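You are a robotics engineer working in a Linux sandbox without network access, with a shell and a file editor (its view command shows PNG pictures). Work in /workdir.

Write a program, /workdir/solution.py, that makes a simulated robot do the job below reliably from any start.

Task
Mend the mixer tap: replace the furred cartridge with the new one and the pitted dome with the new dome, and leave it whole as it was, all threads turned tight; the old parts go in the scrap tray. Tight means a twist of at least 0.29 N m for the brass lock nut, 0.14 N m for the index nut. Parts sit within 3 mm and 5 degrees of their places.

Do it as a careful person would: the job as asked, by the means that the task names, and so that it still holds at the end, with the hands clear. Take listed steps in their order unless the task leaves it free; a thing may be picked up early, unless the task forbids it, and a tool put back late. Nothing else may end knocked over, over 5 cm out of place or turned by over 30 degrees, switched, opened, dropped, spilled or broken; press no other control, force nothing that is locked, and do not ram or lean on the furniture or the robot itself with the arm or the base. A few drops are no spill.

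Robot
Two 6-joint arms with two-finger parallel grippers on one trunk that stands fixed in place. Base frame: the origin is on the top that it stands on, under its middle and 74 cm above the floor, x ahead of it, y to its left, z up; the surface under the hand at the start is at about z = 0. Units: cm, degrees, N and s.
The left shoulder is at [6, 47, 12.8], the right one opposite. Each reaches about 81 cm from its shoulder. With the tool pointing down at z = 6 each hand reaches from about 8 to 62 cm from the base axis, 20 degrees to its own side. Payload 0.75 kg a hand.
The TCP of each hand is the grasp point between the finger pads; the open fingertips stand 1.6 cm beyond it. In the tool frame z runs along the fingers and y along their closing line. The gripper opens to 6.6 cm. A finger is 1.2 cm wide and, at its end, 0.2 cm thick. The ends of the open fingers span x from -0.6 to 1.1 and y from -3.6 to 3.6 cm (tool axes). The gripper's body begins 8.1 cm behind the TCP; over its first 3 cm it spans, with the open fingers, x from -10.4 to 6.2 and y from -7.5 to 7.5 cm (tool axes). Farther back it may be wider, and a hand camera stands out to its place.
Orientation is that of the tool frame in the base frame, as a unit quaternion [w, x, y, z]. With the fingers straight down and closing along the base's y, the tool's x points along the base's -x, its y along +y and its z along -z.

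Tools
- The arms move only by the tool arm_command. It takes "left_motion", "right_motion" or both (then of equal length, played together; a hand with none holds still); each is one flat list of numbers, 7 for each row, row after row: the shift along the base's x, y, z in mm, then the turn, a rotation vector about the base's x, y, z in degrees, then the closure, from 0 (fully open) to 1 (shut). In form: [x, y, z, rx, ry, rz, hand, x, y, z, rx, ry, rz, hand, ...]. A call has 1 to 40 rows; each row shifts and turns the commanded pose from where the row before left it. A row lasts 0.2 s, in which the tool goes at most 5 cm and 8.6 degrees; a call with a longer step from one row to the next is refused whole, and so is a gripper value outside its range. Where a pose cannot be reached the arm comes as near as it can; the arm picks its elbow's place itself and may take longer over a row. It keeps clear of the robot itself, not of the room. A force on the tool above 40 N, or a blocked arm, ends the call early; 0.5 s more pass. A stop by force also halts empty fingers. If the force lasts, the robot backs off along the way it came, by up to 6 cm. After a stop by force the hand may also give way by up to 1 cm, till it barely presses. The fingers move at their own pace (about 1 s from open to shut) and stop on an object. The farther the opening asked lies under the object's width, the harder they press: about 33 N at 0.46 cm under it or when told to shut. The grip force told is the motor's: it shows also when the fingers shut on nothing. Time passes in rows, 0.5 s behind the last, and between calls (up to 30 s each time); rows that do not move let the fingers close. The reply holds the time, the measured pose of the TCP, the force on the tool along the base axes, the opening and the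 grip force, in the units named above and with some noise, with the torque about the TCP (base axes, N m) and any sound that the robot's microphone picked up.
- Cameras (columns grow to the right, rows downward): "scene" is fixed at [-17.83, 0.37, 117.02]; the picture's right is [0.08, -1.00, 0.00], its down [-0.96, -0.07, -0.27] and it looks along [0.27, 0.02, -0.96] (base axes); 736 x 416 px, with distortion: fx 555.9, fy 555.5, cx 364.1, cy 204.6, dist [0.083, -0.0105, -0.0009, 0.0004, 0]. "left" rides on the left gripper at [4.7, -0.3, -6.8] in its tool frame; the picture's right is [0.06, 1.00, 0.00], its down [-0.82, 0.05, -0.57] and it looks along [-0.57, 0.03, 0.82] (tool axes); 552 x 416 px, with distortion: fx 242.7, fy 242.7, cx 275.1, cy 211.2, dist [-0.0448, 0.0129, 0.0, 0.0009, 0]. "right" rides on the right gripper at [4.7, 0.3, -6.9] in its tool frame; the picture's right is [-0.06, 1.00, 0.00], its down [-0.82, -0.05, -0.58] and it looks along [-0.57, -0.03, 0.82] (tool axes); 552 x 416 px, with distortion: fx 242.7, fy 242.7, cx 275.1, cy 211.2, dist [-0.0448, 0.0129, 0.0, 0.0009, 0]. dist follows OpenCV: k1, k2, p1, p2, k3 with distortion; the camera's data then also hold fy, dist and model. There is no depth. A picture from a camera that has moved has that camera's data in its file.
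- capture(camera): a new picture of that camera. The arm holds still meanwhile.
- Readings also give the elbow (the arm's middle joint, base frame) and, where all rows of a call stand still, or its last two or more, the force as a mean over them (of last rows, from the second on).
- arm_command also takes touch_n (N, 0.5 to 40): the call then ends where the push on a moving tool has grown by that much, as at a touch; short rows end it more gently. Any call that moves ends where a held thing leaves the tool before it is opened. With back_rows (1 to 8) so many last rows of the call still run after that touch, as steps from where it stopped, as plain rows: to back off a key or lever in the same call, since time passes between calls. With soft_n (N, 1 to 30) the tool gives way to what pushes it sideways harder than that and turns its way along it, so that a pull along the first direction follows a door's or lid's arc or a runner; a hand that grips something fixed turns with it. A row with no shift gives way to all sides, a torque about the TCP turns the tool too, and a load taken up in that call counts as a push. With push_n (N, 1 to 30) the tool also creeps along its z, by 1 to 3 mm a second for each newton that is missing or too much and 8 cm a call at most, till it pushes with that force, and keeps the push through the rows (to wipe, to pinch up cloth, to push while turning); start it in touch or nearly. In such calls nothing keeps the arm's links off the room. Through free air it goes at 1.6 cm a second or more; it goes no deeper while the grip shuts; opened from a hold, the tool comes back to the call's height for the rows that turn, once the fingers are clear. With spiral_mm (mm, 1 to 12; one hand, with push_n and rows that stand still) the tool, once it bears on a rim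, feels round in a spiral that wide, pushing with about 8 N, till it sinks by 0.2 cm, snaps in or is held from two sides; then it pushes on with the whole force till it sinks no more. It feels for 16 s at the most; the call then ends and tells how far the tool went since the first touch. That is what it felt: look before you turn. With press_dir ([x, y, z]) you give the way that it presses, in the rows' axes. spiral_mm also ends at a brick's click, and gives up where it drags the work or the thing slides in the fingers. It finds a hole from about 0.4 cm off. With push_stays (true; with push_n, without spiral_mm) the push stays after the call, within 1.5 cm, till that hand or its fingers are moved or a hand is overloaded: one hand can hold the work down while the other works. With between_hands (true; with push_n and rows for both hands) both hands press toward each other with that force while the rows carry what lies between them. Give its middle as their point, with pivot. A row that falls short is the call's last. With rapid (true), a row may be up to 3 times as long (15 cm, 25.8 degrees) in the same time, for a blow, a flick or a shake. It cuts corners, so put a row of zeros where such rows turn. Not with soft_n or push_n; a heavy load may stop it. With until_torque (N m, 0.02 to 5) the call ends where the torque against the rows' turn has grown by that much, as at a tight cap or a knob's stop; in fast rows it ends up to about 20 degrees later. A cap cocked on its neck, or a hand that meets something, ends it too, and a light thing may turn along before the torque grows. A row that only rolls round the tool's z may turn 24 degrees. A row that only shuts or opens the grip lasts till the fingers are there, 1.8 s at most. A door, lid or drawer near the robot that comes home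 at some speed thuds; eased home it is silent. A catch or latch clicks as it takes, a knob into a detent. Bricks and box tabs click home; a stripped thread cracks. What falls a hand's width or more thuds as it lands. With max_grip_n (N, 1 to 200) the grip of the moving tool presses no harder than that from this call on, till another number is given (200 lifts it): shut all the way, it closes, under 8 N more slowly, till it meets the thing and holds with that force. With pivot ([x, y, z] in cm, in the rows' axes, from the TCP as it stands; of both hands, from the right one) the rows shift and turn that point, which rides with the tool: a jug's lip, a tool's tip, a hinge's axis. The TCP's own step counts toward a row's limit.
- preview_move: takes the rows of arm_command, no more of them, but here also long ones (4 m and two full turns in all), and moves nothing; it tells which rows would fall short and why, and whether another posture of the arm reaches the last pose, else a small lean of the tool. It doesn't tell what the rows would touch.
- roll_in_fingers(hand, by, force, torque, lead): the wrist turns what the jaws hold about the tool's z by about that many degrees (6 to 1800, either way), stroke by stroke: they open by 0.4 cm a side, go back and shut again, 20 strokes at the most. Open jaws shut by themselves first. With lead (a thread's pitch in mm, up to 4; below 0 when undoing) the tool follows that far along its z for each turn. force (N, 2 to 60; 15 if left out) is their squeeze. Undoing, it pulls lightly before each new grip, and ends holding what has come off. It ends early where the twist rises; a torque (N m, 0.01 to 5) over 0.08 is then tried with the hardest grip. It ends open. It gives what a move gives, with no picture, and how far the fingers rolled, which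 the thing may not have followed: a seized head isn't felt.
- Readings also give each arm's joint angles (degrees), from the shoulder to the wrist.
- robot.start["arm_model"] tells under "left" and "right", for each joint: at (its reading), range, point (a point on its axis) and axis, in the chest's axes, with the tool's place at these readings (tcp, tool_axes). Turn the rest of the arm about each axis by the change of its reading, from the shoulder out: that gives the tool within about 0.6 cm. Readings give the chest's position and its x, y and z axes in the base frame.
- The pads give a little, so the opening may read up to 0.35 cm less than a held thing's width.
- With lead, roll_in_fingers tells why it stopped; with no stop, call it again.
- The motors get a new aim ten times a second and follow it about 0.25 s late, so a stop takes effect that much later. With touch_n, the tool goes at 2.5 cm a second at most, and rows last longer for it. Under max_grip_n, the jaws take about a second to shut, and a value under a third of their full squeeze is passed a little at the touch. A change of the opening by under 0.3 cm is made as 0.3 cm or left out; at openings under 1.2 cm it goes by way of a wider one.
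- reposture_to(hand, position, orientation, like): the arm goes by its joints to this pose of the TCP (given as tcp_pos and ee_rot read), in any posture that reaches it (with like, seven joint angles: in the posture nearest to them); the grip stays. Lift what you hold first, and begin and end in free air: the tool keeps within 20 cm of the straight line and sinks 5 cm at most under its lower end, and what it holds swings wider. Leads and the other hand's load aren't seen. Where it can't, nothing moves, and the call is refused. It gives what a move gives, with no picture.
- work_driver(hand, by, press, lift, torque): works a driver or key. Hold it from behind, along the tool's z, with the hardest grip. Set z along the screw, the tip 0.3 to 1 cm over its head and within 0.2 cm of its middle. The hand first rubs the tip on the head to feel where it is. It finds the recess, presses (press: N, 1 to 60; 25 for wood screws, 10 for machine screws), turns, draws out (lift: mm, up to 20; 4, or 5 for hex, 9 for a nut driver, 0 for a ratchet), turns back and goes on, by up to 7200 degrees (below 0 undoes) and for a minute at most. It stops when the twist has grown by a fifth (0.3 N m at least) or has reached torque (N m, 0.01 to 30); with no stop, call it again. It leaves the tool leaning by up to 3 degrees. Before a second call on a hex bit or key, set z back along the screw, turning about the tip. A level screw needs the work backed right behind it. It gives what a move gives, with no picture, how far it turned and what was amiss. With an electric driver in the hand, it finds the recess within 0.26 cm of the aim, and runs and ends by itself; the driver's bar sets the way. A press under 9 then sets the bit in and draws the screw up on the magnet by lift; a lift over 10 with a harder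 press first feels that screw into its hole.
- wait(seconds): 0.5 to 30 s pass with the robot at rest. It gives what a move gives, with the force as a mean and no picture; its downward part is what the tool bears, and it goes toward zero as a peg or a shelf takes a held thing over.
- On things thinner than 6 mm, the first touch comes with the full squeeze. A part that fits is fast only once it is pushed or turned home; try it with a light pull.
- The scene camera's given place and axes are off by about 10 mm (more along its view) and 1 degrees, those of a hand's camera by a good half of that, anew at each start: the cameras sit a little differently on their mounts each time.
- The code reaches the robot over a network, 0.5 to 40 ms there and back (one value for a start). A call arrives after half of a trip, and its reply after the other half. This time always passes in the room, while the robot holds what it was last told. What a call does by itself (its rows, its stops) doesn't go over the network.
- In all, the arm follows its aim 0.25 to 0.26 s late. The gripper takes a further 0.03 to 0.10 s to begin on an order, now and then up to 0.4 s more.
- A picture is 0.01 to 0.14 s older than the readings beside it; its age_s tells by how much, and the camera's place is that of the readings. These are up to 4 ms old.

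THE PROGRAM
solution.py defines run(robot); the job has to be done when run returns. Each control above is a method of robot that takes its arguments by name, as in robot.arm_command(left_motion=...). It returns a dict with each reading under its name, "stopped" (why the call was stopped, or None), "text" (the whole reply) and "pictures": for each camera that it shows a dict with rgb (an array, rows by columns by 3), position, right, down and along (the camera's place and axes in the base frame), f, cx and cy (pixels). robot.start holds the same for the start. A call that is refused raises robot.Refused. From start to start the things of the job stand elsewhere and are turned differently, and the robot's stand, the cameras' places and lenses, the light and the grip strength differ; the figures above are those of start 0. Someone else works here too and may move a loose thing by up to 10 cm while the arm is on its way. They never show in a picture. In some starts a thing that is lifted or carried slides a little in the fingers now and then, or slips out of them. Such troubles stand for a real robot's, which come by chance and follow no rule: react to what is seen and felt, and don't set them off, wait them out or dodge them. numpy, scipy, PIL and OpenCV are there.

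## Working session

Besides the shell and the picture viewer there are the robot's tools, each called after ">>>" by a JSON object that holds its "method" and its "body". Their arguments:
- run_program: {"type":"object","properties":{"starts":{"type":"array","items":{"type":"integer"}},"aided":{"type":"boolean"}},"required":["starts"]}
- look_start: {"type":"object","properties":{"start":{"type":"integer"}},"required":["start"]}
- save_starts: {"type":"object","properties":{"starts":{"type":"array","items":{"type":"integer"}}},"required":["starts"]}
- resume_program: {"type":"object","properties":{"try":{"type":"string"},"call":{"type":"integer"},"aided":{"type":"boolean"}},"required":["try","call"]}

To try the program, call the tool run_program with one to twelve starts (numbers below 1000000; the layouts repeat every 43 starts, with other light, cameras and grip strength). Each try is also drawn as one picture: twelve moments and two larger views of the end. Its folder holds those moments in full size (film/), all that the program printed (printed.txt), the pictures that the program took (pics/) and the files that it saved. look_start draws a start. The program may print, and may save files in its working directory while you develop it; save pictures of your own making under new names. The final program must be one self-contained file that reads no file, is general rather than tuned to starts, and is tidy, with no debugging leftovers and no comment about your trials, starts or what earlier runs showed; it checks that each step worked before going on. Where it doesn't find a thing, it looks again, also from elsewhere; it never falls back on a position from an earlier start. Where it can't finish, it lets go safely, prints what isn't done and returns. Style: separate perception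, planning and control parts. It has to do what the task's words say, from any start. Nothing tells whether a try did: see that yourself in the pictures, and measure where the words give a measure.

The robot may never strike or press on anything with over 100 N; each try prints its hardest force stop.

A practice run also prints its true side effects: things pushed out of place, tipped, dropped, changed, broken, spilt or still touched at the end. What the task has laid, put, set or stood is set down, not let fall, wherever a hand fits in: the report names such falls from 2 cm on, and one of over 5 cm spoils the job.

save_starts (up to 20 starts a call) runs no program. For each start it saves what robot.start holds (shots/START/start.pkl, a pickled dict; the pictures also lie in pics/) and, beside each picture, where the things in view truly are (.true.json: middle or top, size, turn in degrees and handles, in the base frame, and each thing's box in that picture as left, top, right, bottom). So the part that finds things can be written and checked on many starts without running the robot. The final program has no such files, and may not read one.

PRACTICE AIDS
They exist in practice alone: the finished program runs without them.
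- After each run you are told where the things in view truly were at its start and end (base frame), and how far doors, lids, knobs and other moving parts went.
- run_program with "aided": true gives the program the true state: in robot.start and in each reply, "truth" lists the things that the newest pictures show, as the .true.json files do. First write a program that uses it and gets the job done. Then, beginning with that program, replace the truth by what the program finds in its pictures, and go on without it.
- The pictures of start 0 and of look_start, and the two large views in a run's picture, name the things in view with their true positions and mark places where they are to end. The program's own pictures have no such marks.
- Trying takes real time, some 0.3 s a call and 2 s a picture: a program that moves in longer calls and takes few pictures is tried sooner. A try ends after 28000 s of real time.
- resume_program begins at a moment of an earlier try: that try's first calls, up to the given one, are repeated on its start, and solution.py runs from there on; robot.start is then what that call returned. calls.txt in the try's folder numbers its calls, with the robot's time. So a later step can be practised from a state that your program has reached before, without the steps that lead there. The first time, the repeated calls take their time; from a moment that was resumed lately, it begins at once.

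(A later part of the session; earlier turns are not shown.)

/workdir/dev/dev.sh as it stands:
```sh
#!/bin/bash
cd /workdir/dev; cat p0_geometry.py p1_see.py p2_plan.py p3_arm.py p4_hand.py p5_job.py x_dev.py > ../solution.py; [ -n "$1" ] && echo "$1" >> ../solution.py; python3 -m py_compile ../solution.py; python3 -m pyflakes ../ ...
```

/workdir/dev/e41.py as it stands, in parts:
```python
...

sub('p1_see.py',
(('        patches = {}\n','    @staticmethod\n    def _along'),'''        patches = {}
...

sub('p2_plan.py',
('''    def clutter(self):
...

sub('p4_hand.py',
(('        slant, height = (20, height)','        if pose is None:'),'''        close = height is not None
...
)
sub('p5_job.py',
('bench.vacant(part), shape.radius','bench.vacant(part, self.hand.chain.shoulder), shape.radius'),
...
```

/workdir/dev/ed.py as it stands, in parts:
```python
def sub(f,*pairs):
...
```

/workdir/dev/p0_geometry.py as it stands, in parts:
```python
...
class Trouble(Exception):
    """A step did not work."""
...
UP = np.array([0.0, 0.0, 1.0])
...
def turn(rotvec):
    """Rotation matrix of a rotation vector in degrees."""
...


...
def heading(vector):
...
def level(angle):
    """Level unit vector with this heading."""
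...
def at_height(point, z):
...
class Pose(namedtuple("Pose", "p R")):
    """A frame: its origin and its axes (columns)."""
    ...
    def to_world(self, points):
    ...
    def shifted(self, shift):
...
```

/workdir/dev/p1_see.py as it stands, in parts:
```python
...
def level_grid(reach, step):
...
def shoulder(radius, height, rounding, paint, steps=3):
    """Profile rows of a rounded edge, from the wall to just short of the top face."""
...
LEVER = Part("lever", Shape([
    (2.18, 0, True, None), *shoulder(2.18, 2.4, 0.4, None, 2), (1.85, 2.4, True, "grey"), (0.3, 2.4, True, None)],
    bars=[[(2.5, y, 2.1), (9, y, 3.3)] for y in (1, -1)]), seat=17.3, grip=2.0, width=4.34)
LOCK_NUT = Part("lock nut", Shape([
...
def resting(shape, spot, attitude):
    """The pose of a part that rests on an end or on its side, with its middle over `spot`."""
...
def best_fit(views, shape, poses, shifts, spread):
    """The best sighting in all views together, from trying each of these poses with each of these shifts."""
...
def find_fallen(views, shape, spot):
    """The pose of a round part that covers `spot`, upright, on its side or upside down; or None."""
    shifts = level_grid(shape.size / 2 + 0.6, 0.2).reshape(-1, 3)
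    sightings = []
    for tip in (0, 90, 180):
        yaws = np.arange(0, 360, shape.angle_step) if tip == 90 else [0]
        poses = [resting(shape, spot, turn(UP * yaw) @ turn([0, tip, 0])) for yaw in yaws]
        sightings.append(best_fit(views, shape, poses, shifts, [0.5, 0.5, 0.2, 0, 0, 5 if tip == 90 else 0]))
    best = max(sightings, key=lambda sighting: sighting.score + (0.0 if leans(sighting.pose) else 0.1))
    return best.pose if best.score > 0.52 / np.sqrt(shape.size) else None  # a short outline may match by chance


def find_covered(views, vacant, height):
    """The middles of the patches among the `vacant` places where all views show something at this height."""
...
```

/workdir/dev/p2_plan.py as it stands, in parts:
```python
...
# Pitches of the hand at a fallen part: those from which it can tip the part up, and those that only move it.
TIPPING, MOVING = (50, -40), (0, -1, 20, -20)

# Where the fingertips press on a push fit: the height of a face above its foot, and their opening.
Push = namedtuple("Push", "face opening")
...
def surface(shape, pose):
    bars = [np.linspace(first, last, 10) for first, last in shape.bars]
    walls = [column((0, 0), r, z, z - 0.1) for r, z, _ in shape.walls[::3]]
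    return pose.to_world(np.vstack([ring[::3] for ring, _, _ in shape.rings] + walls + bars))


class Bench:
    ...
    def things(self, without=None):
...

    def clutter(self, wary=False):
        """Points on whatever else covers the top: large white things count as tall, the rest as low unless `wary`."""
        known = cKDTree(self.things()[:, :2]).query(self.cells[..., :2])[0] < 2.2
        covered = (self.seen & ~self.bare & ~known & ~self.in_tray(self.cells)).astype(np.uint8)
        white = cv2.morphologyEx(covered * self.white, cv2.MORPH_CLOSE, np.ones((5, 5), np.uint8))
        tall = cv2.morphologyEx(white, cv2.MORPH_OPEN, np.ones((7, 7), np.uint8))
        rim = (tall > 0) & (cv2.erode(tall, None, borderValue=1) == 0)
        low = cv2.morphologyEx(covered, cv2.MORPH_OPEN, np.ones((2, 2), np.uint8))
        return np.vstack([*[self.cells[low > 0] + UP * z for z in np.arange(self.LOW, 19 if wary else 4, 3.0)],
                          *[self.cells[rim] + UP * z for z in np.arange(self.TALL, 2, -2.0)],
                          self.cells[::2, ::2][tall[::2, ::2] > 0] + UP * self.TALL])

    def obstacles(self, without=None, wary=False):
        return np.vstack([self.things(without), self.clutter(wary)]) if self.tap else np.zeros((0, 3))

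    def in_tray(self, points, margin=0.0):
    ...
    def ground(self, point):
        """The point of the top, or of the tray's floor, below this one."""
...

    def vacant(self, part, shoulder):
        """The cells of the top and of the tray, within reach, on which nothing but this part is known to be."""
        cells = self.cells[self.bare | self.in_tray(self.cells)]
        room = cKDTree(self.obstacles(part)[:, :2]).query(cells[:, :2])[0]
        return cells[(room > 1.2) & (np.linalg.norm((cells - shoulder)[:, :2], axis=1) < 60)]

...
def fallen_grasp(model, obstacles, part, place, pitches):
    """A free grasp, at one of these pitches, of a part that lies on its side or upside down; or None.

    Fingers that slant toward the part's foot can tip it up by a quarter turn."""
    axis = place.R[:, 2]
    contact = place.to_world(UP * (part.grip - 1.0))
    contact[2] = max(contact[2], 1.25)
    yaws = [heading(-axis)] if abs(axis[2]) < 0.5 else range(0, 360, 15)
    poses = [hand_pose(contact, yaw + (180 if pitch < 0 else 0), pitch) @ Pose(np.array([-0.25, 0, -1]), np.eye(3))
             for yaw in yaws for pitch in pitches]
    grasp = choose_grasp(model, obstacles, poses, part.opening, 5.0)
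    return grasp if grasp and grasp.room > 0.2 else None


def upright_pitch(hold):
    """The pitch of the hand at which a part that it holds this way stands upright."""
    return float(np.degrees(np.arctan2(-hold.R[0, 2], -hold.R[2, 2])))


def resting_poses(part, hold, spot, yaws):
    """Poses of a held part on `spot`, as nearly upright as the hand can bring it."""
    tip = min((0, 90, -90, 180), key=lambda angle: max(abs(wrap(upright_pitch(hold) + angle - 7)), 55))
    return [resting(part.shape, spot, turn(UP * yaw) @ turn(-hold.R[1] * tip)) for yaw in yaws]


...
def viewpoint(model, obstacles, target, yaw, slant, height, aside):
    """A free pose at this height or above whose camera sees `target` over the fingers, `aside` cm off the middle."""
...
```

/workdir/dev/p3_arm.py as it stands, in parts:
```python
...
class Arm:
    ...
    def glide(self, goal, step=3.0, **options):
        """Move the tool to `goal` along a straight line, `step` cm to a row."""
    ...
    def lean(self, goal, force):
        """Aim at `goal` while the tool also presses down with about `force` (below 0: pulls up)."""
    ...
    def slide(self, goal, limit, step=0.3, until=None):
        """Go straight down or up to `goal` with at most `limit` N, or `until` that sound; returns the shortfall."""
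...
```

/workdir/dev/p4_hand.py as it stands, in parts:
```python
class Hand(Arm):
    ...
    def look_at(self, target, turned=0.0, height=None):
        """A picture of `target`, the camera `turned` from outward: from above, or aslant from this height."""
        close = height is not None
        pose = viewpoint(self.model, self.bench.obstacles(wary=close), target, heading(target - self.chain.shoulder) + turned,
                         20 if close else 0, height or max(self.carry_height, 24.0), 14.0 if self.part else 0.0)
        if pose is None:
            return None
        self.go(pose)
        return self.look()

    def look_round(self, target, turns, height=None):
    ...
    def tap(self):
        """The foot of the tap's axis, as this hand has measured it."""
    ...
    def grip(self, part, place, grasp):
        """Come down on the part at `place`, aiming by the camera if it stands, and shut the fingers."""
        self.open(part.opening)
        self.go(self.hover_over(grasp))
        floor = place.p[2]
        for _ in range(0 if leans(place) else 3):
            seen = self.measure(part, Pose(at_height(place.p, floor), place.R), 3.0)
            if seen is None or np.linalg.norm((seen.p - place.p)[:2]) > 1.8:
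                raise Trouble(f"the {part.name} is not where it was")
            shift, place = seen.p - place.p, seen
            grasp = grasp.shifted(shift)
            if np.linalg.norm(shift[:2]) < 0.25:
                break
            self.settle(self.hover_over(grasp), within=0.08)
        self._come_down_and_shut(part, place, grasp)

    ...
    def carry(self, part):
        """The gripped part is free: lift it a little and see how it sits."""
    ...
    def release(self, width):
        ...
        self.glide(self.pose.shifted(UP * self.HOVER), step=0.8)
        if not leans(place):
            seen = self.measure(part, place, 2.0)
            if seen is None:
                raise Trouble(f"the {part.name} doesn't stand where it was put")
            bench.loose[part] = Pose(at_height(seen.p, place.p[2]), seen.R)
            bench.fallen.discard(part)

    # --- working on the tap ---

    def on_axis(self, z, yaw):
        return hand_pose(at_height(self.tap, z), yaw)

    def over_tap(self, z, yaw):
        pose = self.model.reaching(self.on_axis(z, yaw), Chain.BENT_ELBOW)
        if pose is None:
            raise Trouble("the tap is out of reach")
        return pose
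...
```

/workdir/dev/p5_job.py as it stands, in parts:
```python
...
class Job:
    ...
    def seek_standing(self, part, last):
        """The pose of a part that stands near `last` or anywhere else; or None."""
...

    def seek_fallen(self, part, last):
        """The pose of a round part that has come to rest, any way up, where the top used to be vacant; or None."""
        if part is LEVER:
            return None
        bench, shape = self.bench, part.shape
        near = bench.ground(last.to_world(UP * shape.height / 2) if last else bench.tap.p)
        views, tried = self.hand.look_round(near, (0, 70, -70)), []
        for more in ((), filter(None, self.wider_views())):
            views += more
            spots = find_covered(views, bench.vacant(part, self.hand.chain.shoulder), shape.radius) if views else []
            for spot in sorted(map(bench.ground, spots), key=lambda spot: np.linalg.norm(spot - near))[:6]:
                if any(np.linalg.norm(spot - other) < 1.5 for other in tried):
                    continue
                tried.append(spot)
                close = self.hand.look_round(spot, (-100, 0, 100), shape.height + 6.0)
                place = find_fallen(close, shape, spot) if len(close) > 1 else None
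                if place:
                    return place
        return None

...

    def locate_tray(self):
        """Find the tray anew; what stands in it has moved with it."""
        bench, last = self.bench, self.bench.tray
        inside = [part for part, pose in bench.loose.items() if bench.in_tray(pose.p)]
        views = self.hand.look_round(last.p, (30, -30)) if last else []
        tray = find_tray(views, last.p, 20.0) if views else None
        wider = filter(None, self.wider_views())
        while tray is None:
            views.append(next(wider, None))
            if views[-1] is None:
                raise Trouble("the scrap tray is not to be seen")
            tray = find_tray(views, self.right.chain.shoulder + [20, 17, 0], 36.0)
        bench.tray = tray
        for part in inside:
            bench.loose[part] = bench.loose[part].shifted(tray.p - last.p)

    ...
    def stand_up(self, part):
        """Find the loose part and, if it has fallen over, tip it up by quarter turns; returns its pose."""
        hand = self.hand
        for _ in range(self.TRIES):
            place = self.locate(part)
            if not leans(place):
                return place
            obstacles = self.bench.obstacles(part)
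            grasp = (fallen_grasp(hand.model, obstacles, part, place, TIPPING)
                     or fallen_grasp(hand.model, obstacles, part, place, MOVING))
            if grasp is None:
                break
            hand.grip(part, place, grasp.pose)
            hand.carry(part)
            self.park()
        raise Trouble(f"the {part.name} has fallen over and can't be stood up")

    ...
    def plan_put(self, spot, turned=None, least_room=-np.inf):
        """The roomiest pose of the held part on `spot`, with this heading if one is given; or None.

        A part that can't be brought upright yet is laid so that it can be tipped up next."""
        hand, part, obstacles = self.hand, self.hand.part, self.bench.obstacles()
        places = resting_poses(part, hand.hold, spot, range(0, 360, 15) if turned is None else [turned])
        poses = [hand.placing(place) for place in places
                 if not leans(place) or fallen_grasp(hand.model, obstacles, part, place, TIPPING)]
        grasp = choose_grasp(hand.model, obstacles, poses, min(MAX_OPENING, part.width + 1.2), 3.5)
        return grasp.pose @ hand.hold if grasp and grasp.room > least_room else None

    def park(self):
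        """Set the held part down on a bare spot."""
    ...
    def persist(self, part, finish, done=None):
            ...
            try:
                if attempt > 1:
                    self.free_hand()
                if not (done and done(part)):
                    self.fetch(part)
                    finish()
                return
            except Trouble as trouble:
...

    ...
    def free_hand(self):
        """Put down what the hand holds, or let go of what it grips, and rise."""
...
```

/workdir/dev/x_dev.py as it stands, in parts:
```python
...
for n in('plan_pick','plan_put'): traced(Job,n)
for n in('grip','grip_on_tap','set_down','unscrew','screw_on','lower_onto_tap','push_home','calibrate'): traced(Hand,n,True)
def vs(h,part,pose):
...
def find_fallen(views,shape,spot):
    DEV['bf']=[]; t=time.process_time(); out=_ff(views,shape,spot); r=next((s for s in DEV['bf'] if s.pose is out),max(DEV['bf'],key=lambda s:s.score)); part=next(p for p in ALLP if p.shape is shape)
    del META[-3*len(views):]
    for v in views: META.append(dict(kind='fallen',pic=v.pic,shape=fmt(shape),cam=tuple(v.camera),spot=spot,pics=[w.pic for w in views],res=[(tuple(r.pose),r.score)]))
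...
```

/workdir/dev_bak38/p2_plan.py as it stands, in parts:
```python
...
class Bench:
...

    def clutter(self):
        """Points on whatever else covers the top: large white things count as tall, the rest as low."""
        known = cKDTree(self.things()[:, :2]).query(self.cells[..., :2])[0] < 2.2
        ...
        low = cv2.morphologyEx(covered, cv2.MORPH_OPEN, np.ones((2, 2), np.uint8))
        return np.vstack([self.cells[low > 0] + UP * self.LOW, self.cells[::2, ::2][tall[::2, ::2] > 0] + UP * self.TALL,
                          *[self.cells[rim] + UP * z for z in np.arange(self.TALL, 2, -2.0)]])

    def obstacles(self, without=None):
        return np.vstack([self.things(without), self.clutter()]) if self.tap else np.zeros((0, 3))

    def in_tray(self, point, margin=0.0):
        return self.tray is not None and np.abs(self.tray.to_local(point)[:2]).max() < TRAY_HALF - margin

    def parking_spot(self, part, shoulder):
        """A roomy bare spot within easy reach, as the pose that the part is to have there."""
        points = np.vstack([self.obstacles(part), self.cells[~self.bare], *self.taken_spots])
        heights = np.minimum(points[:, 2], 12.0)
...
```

View /workdir/dev/view/b.png

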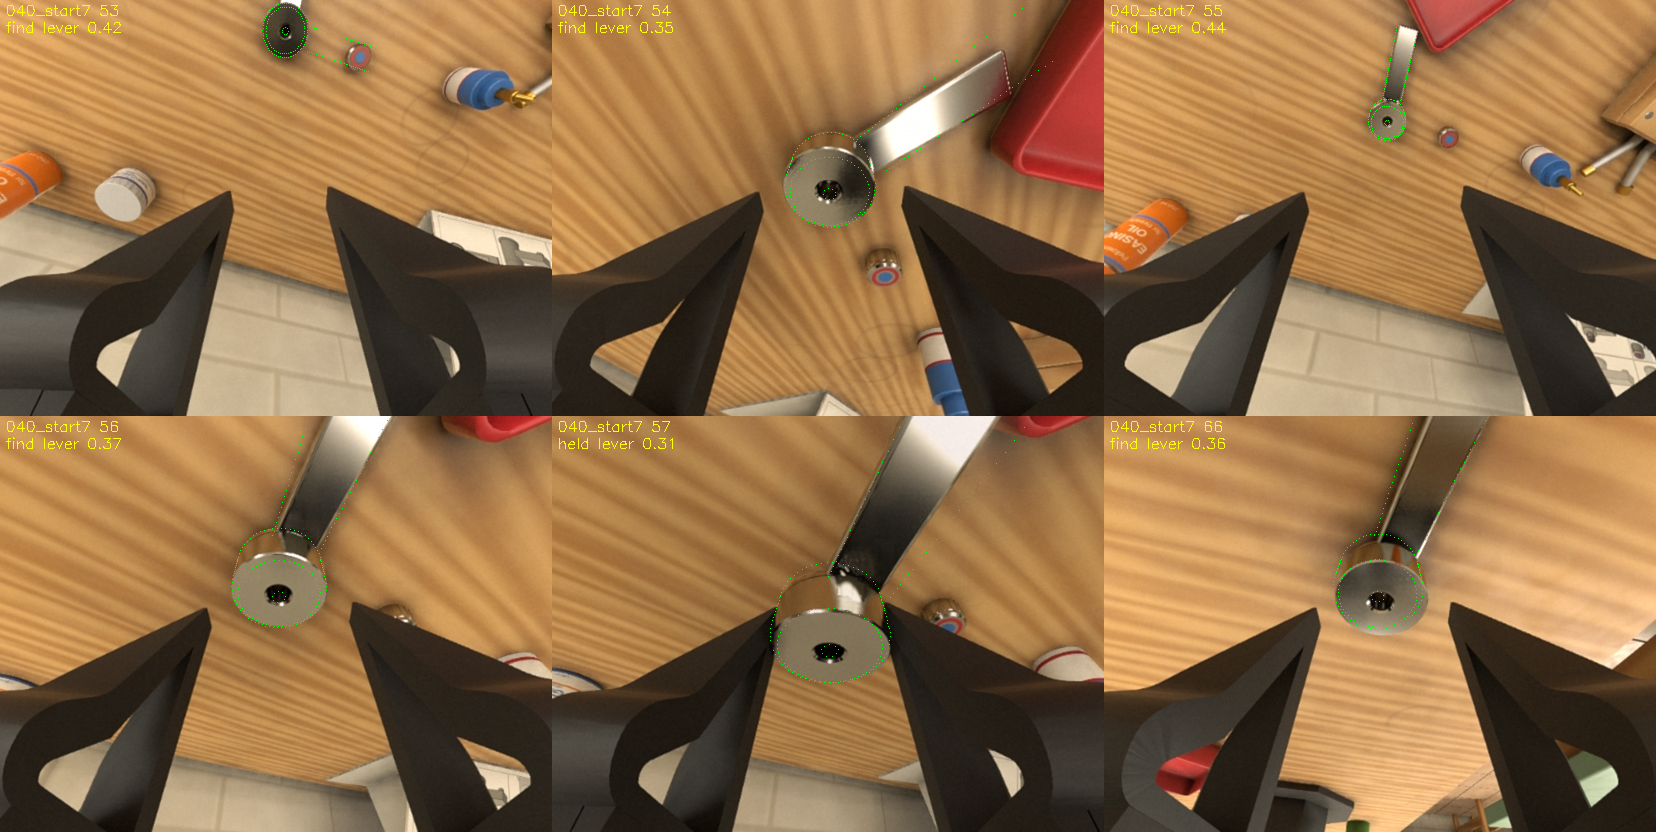

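```bash
cd /workdir && cp -r dev dev_bak40 && cd dev && cat ed.py && cat > e42.py <<'EOF'
from ed import sub
sub('p1_see.py',
 ('''    (2.18, 0, True, None), *shoulder(2.18, 2.4, 0.4, None, 2), (1.85, 2.4, True, "grey"), (0.3, 2.4, True, None)],
    bars=''','''    (0.5, 0, True, None), (2.18, 0, True, None), *shoulder(2.18, 2.4, 0.4, None, 2), (1.85, 2.4, True, "grey"),
    (0.3, 2.4, True, None)], bars='''),
 ('''    """The pose of a round part that covers `spot`, upright, on its side or upside down; or None."""
    shifts = level_grid(shape.size / 2 + 0.6, 0.2).reshape(-1, 3)
    sightings = []
    for tip in (0, 90, 180):
        yaws = np.arange(0, 360, shape.angle_step) if tip == 90 else [0]
        poses = [resting(shape, spot, turn(UP * yaw) @ turn([0, tip, 0])) for yaw in yaws]
        sightings.append(best_fit(views, shape, poses, shifts, [0.5, 0.5, 0.2, 0, 0, 5 if tip == 90 else 0]))
''','''    """The pose of a part that covers `spot`, upright, on its side or upside down; or None."""
    shifts = level_grid(shape.size / 2 + 0.6, 0.2).reshape(-1, 3)
    sightings = []
    for tip in (0, 175) if len(shape.bars) else (0, 90, 180):
        pointed = tip == 90 or len(shape.bars)
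        yaws = np.arange(0, 360, shape.angle_step) if pointed else [0]
        poses = [resting(shape, spot, turn(UP * yaw) @ turn([0, -tip, 0])) for yaw in yaws]
        sightings.append(best_fit(views, shape, poses, shifts, [0.5, 0.5, 0.2, 0, 0, 5 if pointed else 0]))
'''))
sub('p2_plan.py',
 ('''    return pose.to_world(np.vstack([ring[::3] for ring, _, _ in shape.rings] + walls + bars))''',
  '''    return pose.to_world(np.vstack([ring[::3] for ring, _, _ in shape.rings] + walls + bars + [UP * shape.face]))'''),
 ('''    def clutter(self, wary=False):
        """Points on whatever else covers the top: large white things count as tall, the rest as low unless `wary`."""''',
  '''    def clutter(self):
        """Points on whatever else covers the top: large white things count as tall, the rest as low."""'''),
 ('''        return np.vstack([*[self.cells[low > 0] + UP * z for z in np.arange(self.LOW, 19 if wary else 4, 3.0)],
                          *[self''','''        return np.vstack([self.cells[low > 0] + UP * self.LOW,
                          *[self'''),
 ('''    def obstacles(self, without=None, wary=False):
        return np.vstack([self.things(without), self.clutter(wary)]) if self.tap else np.zeros((0, 3))
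''','''    def obstacles(self, without=None):
        return np.vstack([self.things(without), self.clutter()]) if self.tap else np.zeros((0, 3))

    def hazards(self, spot):
        """The obstacles for a hand that comes low over an unknown thing: any clutter near it may be tall."""
        clutter = self.clutter()
        near = clutter[np.linalg.norm((clutter - spot)[:, :2], axis=1) < 15]
        return np.vstack([self.obstacles(), *[near + UP * z for z in range(3, 16, 3)]])
'''),
 ('''    yaws = [heading(-axis)] if abs(axis[2]) < 0.5 else range(0, 360, 15)
''','''    yaws = [heading(-axis)] if abs(axis[2]) < 0.5 else [heading(place.R[:, 0])] if part is LEVER else range(0, 360, 15)
'''),
 ('''def upright_pitch(hold):''','''def tipping_grasps(model, obstacles, part, place):
    """The poses of the hand that it takes to tip the part up where it lies: for the lever two, else one; or None."""
    if part is not LEVER:
        grasps = [fallen_grasp(model, obstacles, part, place, TIPPING)]
    elif cKDTree(obstacles[obstacles[:, 2] > 4, :2]).query(surface(part.shape, place)[:, :2])[0].min() > 5:
        grasps = [fallen_grasp(model, obstacles, part, place, [pitch]) for pitch in TIPPING]
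    else:
        return None
    return [grasp.pose for grasp in grasps] if all(grasps) else None


def lever_swing(place, last):
    """Poses of the hand, ending near `last`, that swing the lever's hub down to `place` about the tip of its bar."""
    along = level(heading(place.R[:, 0]))
    hub = at_height(place.to_world(UP * (LEVER.grip - 1.0)), 1.4)
    poses = []
    for slope in np.arange(66.0, 10.0, -2.5):
        flatter = turn(np.cross(along, UP) * max(slope - 30.0, 0.0) * 0.45)
        moved = at_height(hub, 0) + LEVER_LENGTH * (along * (1 - np.cos(np.radians(slope))) + UP * np.sin(np.radians(slope)))
        poses.append(Pose(moved + flatter @ (last.p - hub), flatter @ last.R))
    return poses


def upright_pitch(hold):'''),
 ('''TIPPING, MOVING = (50, -40), (0, -1, 20, -20)
''','''TIPPING, MOVING = (50, -40), (0, -1, 20, -20)
LEVER_LENGTH = 9.4
'''),
 ('turn(UP * yaw) @ turn(-hold.R[1] * tip))','turn(UP * (yaw + tip)) @ turn(-hold.R[1] * tip))'),
)
sub('p4_hand.py',
 ('''        close = height is not None
        pose = viewpoint(self.model, self.bench.obstacles(wary=close), target, heading(target - self.chain.shoulder) + turned,
                         20 if close else 0, height or max(self.carry_height, 24.0), 14.0 if self.part else 0.0)
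''','''        obstacles = self.bench.hazards(target) if height else self.bench.obstacles()
        pose = viewpoint(self.model, obstacles, target, heading(target - self.chain.shoulder) + turned,
                         20 if height else 0, height or max(self.carry_height, 24.0), 14.0 if self.part else 0.0)
'''),
 ('''            if seen is None or np.linalg.norm((seen.p - place.p)[:2]) > 1.8:
''','''            if seen is None or np.linalg.norm((seen.p - place.p)[:2]) > 1.8 or seen.R[:, 0] @ place.R[:, 0] < 0.98:
'''),
 ('''    # --- working on the tap ---
''','''    def turn_over(self, place, first, last):
        """Turn over the lever, which lies on its back: roll the hand till the bar hangs down, stand the bar on its
        tip, and swing the hub down about that, so that it swivels between the pads."""
        swing = lever_swing(place, last)
        self.grip(LEVER, place, first)
        self.glide(first.shifted(UP * (LEVER_LENGTH + 2.0)), step=1.0)
        self.glide(swing[0].shifted(UP * 2.0), step=1.0)
        self.slide(swing[0].shifted(-UP), 3.0)
        for pose in swing[1:]:
            self.lean(pose, 4.0)
        self.slide(self.pose.shifted(-UP * 1.5), 8.0)
        self.release(LEVER.opening)
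        self.glide(self.pose.shifted(UP * self.HOVER), step=0.8)

    # --- working on the tap ---
'''))
sub('p5_job.py',
 (('    def seek_fallen(self','    def locate_tray(self'),'''    def covered_spots(self, part, last):
        """Spots that used to be vacant and are not now: first those around `last`, then farther out."""
        bench, tried = self.bench, []
        near = bench.ground(last.to_world(UP * part.shape.height / 2) if last else bench.tap.p)
        for middle in [near] + [near + level(side) * 18 for side in range(0, 360, 90)]:
            views = self.hand.look_round(middle, (0, 70, -70))
            spots = find_covered(views, bench.vacant(part, middle), part.shape.radius) if len(views) > 1 else []
            for spot in sorted(map(bench.ground, spots), key=lambda spot: np.linalg.norm(spot - near))[:4]:
                if all(np.linalg.norm(spot - other) > 1.5 for other in tried):
                    tried.append(spot)
                    yield spot
        place = self.seek_standing(part, last)
        if place:
            yield bench.ground(place.p)

    def seek_fallen(self, part, last):
        """The pose of a part that may have come to rest any way up, from close views; or None."""
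        for spot in self.covered_spots(part, last):
            views = self.hand.look_round(spot, (-100, 0, 100), part.shape.height + 6.0)
            place = find_fallen(views, part.shape, spot) if len(views) > 1 else None
            if place:
                return place
        return None

    def locate(self, part):
        """Where the loose part is now."""
        last = self.bench.loose.get(part)
        place = None if part in self.bench.fallen else self.seek_standing(part, last)
        place = place or self.seek_fallen(part, last)
        if place is None:
            raise Trouble(f"the {part.name} is not to be seen")
        self.bench.loose[part] = place
        return place

'''),
 ('''            grasp = (fallen_grasp(hand.model, obstacles, part, place, TIPPING)
                     or fallen_grasp(hand.model, obstacles, part, place, MOVING))
            if grasp is None:
                break
            hand.grip(part, place, grasp.pose)
            hand.carry(part)
            self.park()
''','''            grasps = tipping_grasps(hand.model, obstacles, part, place)
            if grasps and part is LEVER:
                hand.turn_over(place, *grasps)
                continue
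            grasp = None if grasps else fallen_grasp(hand.model, obstacles, part, place, MOVING)
            if not grasps and grasp is None:
                break
            hand.grip(part, place, grasps[0] if grasps else grasp.pose)
            hand.carry(part)
            self.park()
'''),
 ('''or fallen_grasp(hand.model, obstacles, part, place, TIPPING)]''','''or tipping_grasps(hand.model, obstacles, part, place)]'''),
)
sub('p2_plan.py',
 ('''    def vacant(self, part, shoulder):
        """The cells of the top and of the tray, within reach, on which nothing but this part is known to be."""''',
  '''    def vacant(self, part, middle):
        """The cells of the top and of the tray around `middle` on which nothing but this part is known to be."""'''),
 ('''(np.linalg.norm((cells - shoulder)[:, :2], axis=1) < 60)]''','''(np.linalg.norm(cells - middle, axis=1) < 20)]'''))
EOF
python3 e42.py && grep -n "def find_covered" -A14 p1_see.py
```

```text
def sub(f,*pairs):
    s=open(f).read()
    for a,b in pairs:
        if isinstance(a,tuple):
            i=s.index(a[0]); j=s.index(a[1],i) if a[1] else len(s); s=s[:i]+b+s[j:]
        else:
            assert a in s,(f,a); s=s.replace(a,b)
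    open(f,'w').write(s)
419:def find_covered(views, vacant, height):
420-    """The middles of the patches among the `vacant` places where all views show something at this height."""
421-    step = 0.3
422-    low, high = vacant.min(0), vacant.max(0)
423-    places = level_grid((high - low).max() / 2, step) + at_height((low + high) / 2, height)
424-    seen = np.sum([view.sees(places) > 0.9 for view in views], 0) >= 2
425-    free = np.max([view.shows(paint, places) for view in views for paint in ("wood", "red")], 0) > 0.5
426-    covered = seen & ~free & (cKDTree(vacant[:, :2]).query(places[..., :2])[0] < 0.75)
427-    count, labels = cv2.connectedComponents(covered.astype(np.uint8))
428-    patches = [places[labels == label] for label in range(1, count)]
429-    return [patch.mean(0) for patch in patches if len(patch) * step ** 2 > 0.5]
430-
431-
432-def spot_is_bare(view, shape, pose):
433-    grid = level_grid(shape.radius + 1.5, 0.4)
```

```bash
cd /workdir/dev && cat > e43.py <<'EOF'
from ed import sub
sub('p2_plan.py',
 ('''    """A free grasp, at one of these pitches, of a part that lies on its side or upside down; or None.
''','''    """A free pose of the hand, at one of these pitches, on a part that lies on its side or upside down; or None.
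'''),
 ('    return grasp if grasp and grasp.room > 0.2 else None','    return grasp.pose if grasp and grasp.room > 0.2 else None'),
 ('    return [grasp.pose for grasp in grasps] if all(grasps) else None','    return grasps if all(grasps) else None'))
sub('p5_job.py',
 ('''            grasp = None if grasps else fallen_grasp(hand.model, obstacles, part, place, MOVING)
            if not grasps and grasp is None:
                break
            hand.grip(part, place, grasps[0] if grasps else grasp.pose)
''','''            grasp = grasps[0] if grasps else fallen_grasp(hand.model, obstacles, part, place, MOVING)
            if grasp is None:
                break
            hand.grip(part, place, grasp)
'''),
 ('''            views = self.hand.look_round(middle, (0, 70, -70))
            spots = find_covered(views, bench.vacant(part, middle), part.shape.radius) if len(views) > 1 else []
''','''            views, vacant = self.hand.look_round(middle, (0, 70, -70)), bench.vacant(part, middle)
            spots = find_covered(views, vacant, part.shape.radius) if views and len(vacant) else []
'''),
 ('''                if attempt > 1:
                    self.free_hand()
''','''                if attempt > 1:
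                    self.free_hand()
                if attempt > 2 and part in self.bench.loose:
                    self.bench.fallen.add(part)
'''))
sub('x_dev.py',
 ("'push_home','calibrate')","'push_home','calibrate','turn_over')"),
 ("del META[-3*len(views):]","del META[-len(DEV['bf'])*len(views):]"))
EOF
python3 e43.py && ./dev.sh 'NSTEPS=3; FALL={"lever":(105,7)}; _rm=Job.remove; Job.remove=lambda s,p:(_rm(s,p))' && grep -n "def spill" -A12 x_dev.py | head -5
```

```text
173:def spill(job):
174-    """FALL={name:(tilt,height)}: let the part topple onto a bare spot, once."""
175-    h=job.hand; part=h.part; done=DEV.setdefault('fell',set())
176-    if part.name not in globals().get('FALL',{}) or part in done: return
177-    done.add(part); tilt,z=FALL[part.name]; rng=np.random.default_rng(int(os.getcwd().split('start')[-1])*100+70+ALLP.index(part))
```

>>> {"method": "run_program", "body": {"starts": [0,2,3,9,14,17], "aided": true}}

```text
start 0: the program ran to its end; ended at 1089 s after 716 calls; force stops 0; side effects: none; picture: runs/041_start0/film.png
truly, at the start (base frame, cm): new cartridge middle [7.4, -9.0, 5.0], turned -125.0 degrees; new dome middle [33.2, -14.1, 2.2], turned -94.0 degrees; tap lever middle [17.3, -2.0, 19.0], turned -150.0 degrees; index nut middle [19.0, -5.0, 20.5], turned -150.0 degrees; pitted dome middle [19.0, -5.0, 15.1], turned -150.0 degrees; mixer scrap top [26.5, -38.0, 0.4], turned -91.0 degrees; tap leaflet middle [41.9, 30.2, 13.3], turned -86.0 degrees; scrap tray middle [26.5, -38.0, 1.3], turned -91.0 degrees; large float middle [0.0, -29.0, 1.3], turned -79.0 degrees
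truly, at the end (base frame, cm): new cartridge middle [7.4, -9.0, 5.0], turned -125.0 degrees; new dome middle [33.2, -14.1, 2.2], turned -94.0 degrees; tap lever middle [3.6, -18.9, 1.7], turned -103.0 degrees; index nut middle [15.9, -23.7, 0.8], turned -68.0 degrees; furred cartridge middle [19.0, -5.0, 15.6], turned -150.0 degrees; pitted dome middle [19.0, -5.0, 15.1], turned -150.0 degrees; mixer scrap top [26.5, -38.0, 0.4], turned -91.0 degrees; tap leaflet middle [41.9, 30.2, 13.3], turned -86.0 degrees; scrap tray middle [26.5, -38.0, 1.3], turned -91.0 degrees; easing oil cap middle [61.0, -63.0, 15.2], turned -103.0 degrees; tap grease lid middle [59.0, -50.0, 4.2], turned -86.0 degrees; tap grease tub middle [59.0, -50.0, 2.4], turned -86.0 degrees
Test drop; trying again.
The lever is not to be seen; trying again.
The tap is mended.

start 2: the program ran to its end; ended at 557 s after 422 calls; force stops 0; side effects: none; picture: runs/041_start2/film.png
truly, at the start (base frame, cm): new cartridge middle [11.9, 0.1, 5.0], turned -48.0 degrees; new dome middle [20.5, -13.2, 2.2], turned -108.0 degrees; tap lever middle [22.3, 3.0, 19.0], turned -150.0 degrees; index nut middle [24.0, 0.0, 20.5], turned -150.0 degrees; pitted dome middle [24.0, 0.0, 15.1], turned -150.0 degrees; mixer scrap top [32.3, -31.6, 0.4], turned -84.0 degrees; tap leaflet middle [42.8, 39.8, 13.3], turned -92.0 degrees; scrap tray middle [32.3, -31.6, 1.3], turned -84.0 degrees; large float middle [5.0, -24.0, 1.3], turned -79.0 degrees
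truly, at the end (base frame, cm): new cartridge middle [11.9, 0.1, 5.0], turned -48.0 degrees; new dome middle [20.5, -13.2, 2.2], turned -108.0 degrees; tap lever middle [50.9, -39.6, 1.7], turned 99.0 degrees; index nut middle [35.8, -15.1, 0.8], turned -95.0 degrees; furred cartridge middle [24.0, 0.0, 15.6], turned -150.0 degrees; pitted dome middle [24.0, 0.0, 15.1], turned -150.0 degrees; mixer scrap top [32.3, -31.6, 0.4], turned -84.0 degrees; tap leaflet middle [42.8, 39.8, 13.3], turned -92.0 degrees; scrap tray middle [32.3, -31.6, 1.3], turned -84.0 degrees; easing oil cap middle [66.0, -58.0, 15.2], turned -103.0 degrees
Test drop; trying again.
The tap is mended.

start 3: the program ran to its end; ended at 675 s after 487 calls; force stops 0; side effects: none; picture: runs/041_start3/film.png
truly, at the start (base frame, cm): new cartridge middle [9.5, -6.8, 5.0], turned 159.0 degrees; new dome middle [29.1, -22.3, 2.2], turned -59.0 degrees; tap lever middle [17.3, -2.0, 19.0], turned -150.0 degrees; index nut middle [19.0, -5.0, 20.5], turned -150.0 degrees; pitted dome middle [19.0, -5.0, 15.1], turned -150.0 degrees; mixer scrap top [26.9, -38.0, 0.4], turned -81.0 degrees; scrap tray middle [26.9, -38.0, 1.3], turned -81.0 degrees; tap leaflet middle [45.7, 16.8, 13.3], turned -91.0 degrees; large float middle [0.0, -29.0, 1.3], turned -79.0 degrees
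truly, at the end (base frame, cm): new cartridge middle [9.5, -6.8, 5.0], turned 159.0 degrees; new dome middle [29.1, -22.3, 2.2], turned -59.0 degrees; tap lever middle [46.5, -37.3, 1.7], turned 103.0 degrees; index nut middle [16.1, -22.9, 0.8], turned -81.0 degrees; furred cartridge middle [19.0, -5.0, 15.6], turned -150.0 degrees; pitted dome middle [19.0, -5.0, 15.1], turned -150.0 degrees; mixer scrap top [26.9, -38.0, 0.4], turned -81.0 degrees; scrap tray middle [26.9, -38.0, 1.3], turned -81.0 degrees; easing oil cap middle [61.0, -63.0, 15.2], turned -103.0 degrees; tap grease lid middle [59.0, -50.0, 4.2], turned -86.0 degrees; tap leaflet middle [45.7, 16.8, 13.3], turned -91.0 degrees; tap grease tub middle [59.0, -50.0, 2.4], turned -86.0 degrees
Test drop; trying again.
The part left the fingers; trying again.
The tap is mended.

start 9: the program ran to its end; ended at 877 s after 599 calls; force stops 0; side effects: none; picture: runs/041_start9/film.png
truly, at the start (base frame, cm): new cartridge middle [31.4, -18.4, 5.0], turned 126.0 degrees; new dome middle [49.3, -12.5, 2.2], turned -105.0 degrees; tap lever middle [32.3, -2.0, 19.0], turned -150.0 degrees; index nut middle [34.0, -5.0, 20.5], turned -150.0 degrees; pitted dome middle [34.0, -5.0, 15.1], turned -150.0 degrees; mixer scrap top [37.2, -37.9, 0.4], turned -97.0 degrees; scrap tray middle [37.2, -37.9, 1.3], turned -97.0 degrees; large float middle [15.0, -29.0, 1.3], turned -79.0 degrees
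truly, at the end (base frame, cm): new cartridge middle [31.4, -18.4, 5.0], turned 126.0 degrees; new dome middle [49.3, -12.5, 2.2], turned -105.0 degrees; tap lever middle [14.1, -15.3, 1.7], turned -122.0 degrees; index nut middle [19.1, -7.1, 0.8], turned -34.0 degrees; furred cartridge middle [34.0, -5.0, 15.6], turned -150.0 degrees; pitted dome middle [34.0, -5.0, 15.1], turned -150.0 degrees; mixer scrap top [37.2, -37.9, 0.4], turned -97.0 degrees; scrap tray middle [37.2, -37.9, 1.3], turned -97.0 degrees; large float middle [14.4, -28.8, 1.3], turned -81.0 degrees
Test drop; trying again.
Something is in the way of the fingers at the lever; trying again.
The fingers don't hold the lever; trying again.
Something is in the way of the fingers at the lever; trying again.
The tap is mended.

start 14: the program ran to its end; ended at 1604 s after 897 calls; force stops 0; side effects: mixer lever on the floor; picture: runs/041_start14/film.png
truly, at the start (base frame, cm): new cartridge middle [14.6, -12.4, 5.0], turned -102.0 degrees; new dome middle [12.6, 8.3, 2.2], turned -101.0 degrees; tap lever middle [22.3, 3.0, 19.0], turned -150.0 degrees; index nut middle [24.0, 0.0, 20.5], turned -150.0 degrees; pitted dome middle [24.0, 0.0, 15.1], turned -150.0 degrees; mixer scrap top [30.5, -32.7, 0.4], turned -111.0 degrees; scrap tray middle [30.5, -32.7, 1.3], turned -111.0 degrees; tap leaflet middle [48.5, 27.0, 13.3], turned -89.0 degrees; large float middle [5.0, -24.0, 1.3], turned -79.0 degrees
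truly, at the end (base frame, cm): new cartridge middle [14.6, -12.4, 5.0], turned -102.0 degrees; new dome middle [12.6, 8.3, 2.2], turned -101.0 degrees; index nut middle [36.3, -14.9, 0.8], turned -96.0 degrees; furred cartridge middle [24.0, 0.0, 15.6], turned -150.0 degrees; pitted dome middle [24.0, 0.0, 15.1], turned -150.0 degrees; mixer scrap top [30.5, -32.7, 0.4], turned -111.0 degrees; tap leaflet middle [48.5, 27.0, 13.3], turned -89.0 degrees; scrap tray middle [30.5, -32.7, 1.3], turned -111.0 degrees; easing oil cap middle [66.0, -58.0, 15.2], turned -103.0 degrees
Test drop; trying again.
There is no room to put the lever down; trying again.
The lever is not to be seen; trying again.
The lever is not to be seen; trying again.
Stopped: the lever is not to be seen. Not done: taking off the lever.

start 17: the program ran to its end; ended at 523 s after 397 calls; force stops 0; side effects: none; picture: runs/041_start17/film.png
truly, at the start (base frame, cm): new cartridge middle [9.0, -14.7, 5.0], turned 160.0 degrees; new dome middle [39.2, 4.0, 2.2], turned -30.0 degrees; tap lever middle [22.3, 3.0, 19.0], turned -150.0 degrees; index nut middle [24.0, 0.0, 20.5], turned -150.0 degrees; pitted dome middle [24.0, 0.0, 15.1], turned -150.0 degrees; mixer scrap top [22.6, -31.4, 0.4], turned -107.0 degrees; scrap tray middle [22.6, -31.4, 1.3], turned -107.0 degrees; tap leaflet middle [54.7, 31.4, 13.3], turned -92.0 degrees; large float middle [5.0, -24.0, 1.3], turned -79.0 degrees
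truly, at the end (base frame, cm): new cartridge middle [9.0, -14.7, 5.0], turned 160.0 degrees; new dome middle [39.2, 4.0, 2.2], turned -30.0 degrees; tap lever middle [41.9, -22.9, 1.7], turned 125.0 degrees; index nut middle [35.9, -14.8, 0.8], turned -96.0 degrees; furred cartridge middle [24.0, 0.0, 15.6], turned -150.0 degrees; pitted dome middle [24.0, 0.0, 15.1], turned -150.0 degrees; mixer scrap top [22.6, -31.4, 0.4], turned -107.0 degrees; tap leaflet middle [54.7, 31.4, 13.3], turned -92.0 degrees; scrap tray middle [22.6, -31.4, 1.3], turned -107.0 degrees; easing oil cap middle [66.0, -58.0, 15.2], turned -103.0 degrees
Test drop; trying again.
The tap is mended.
```

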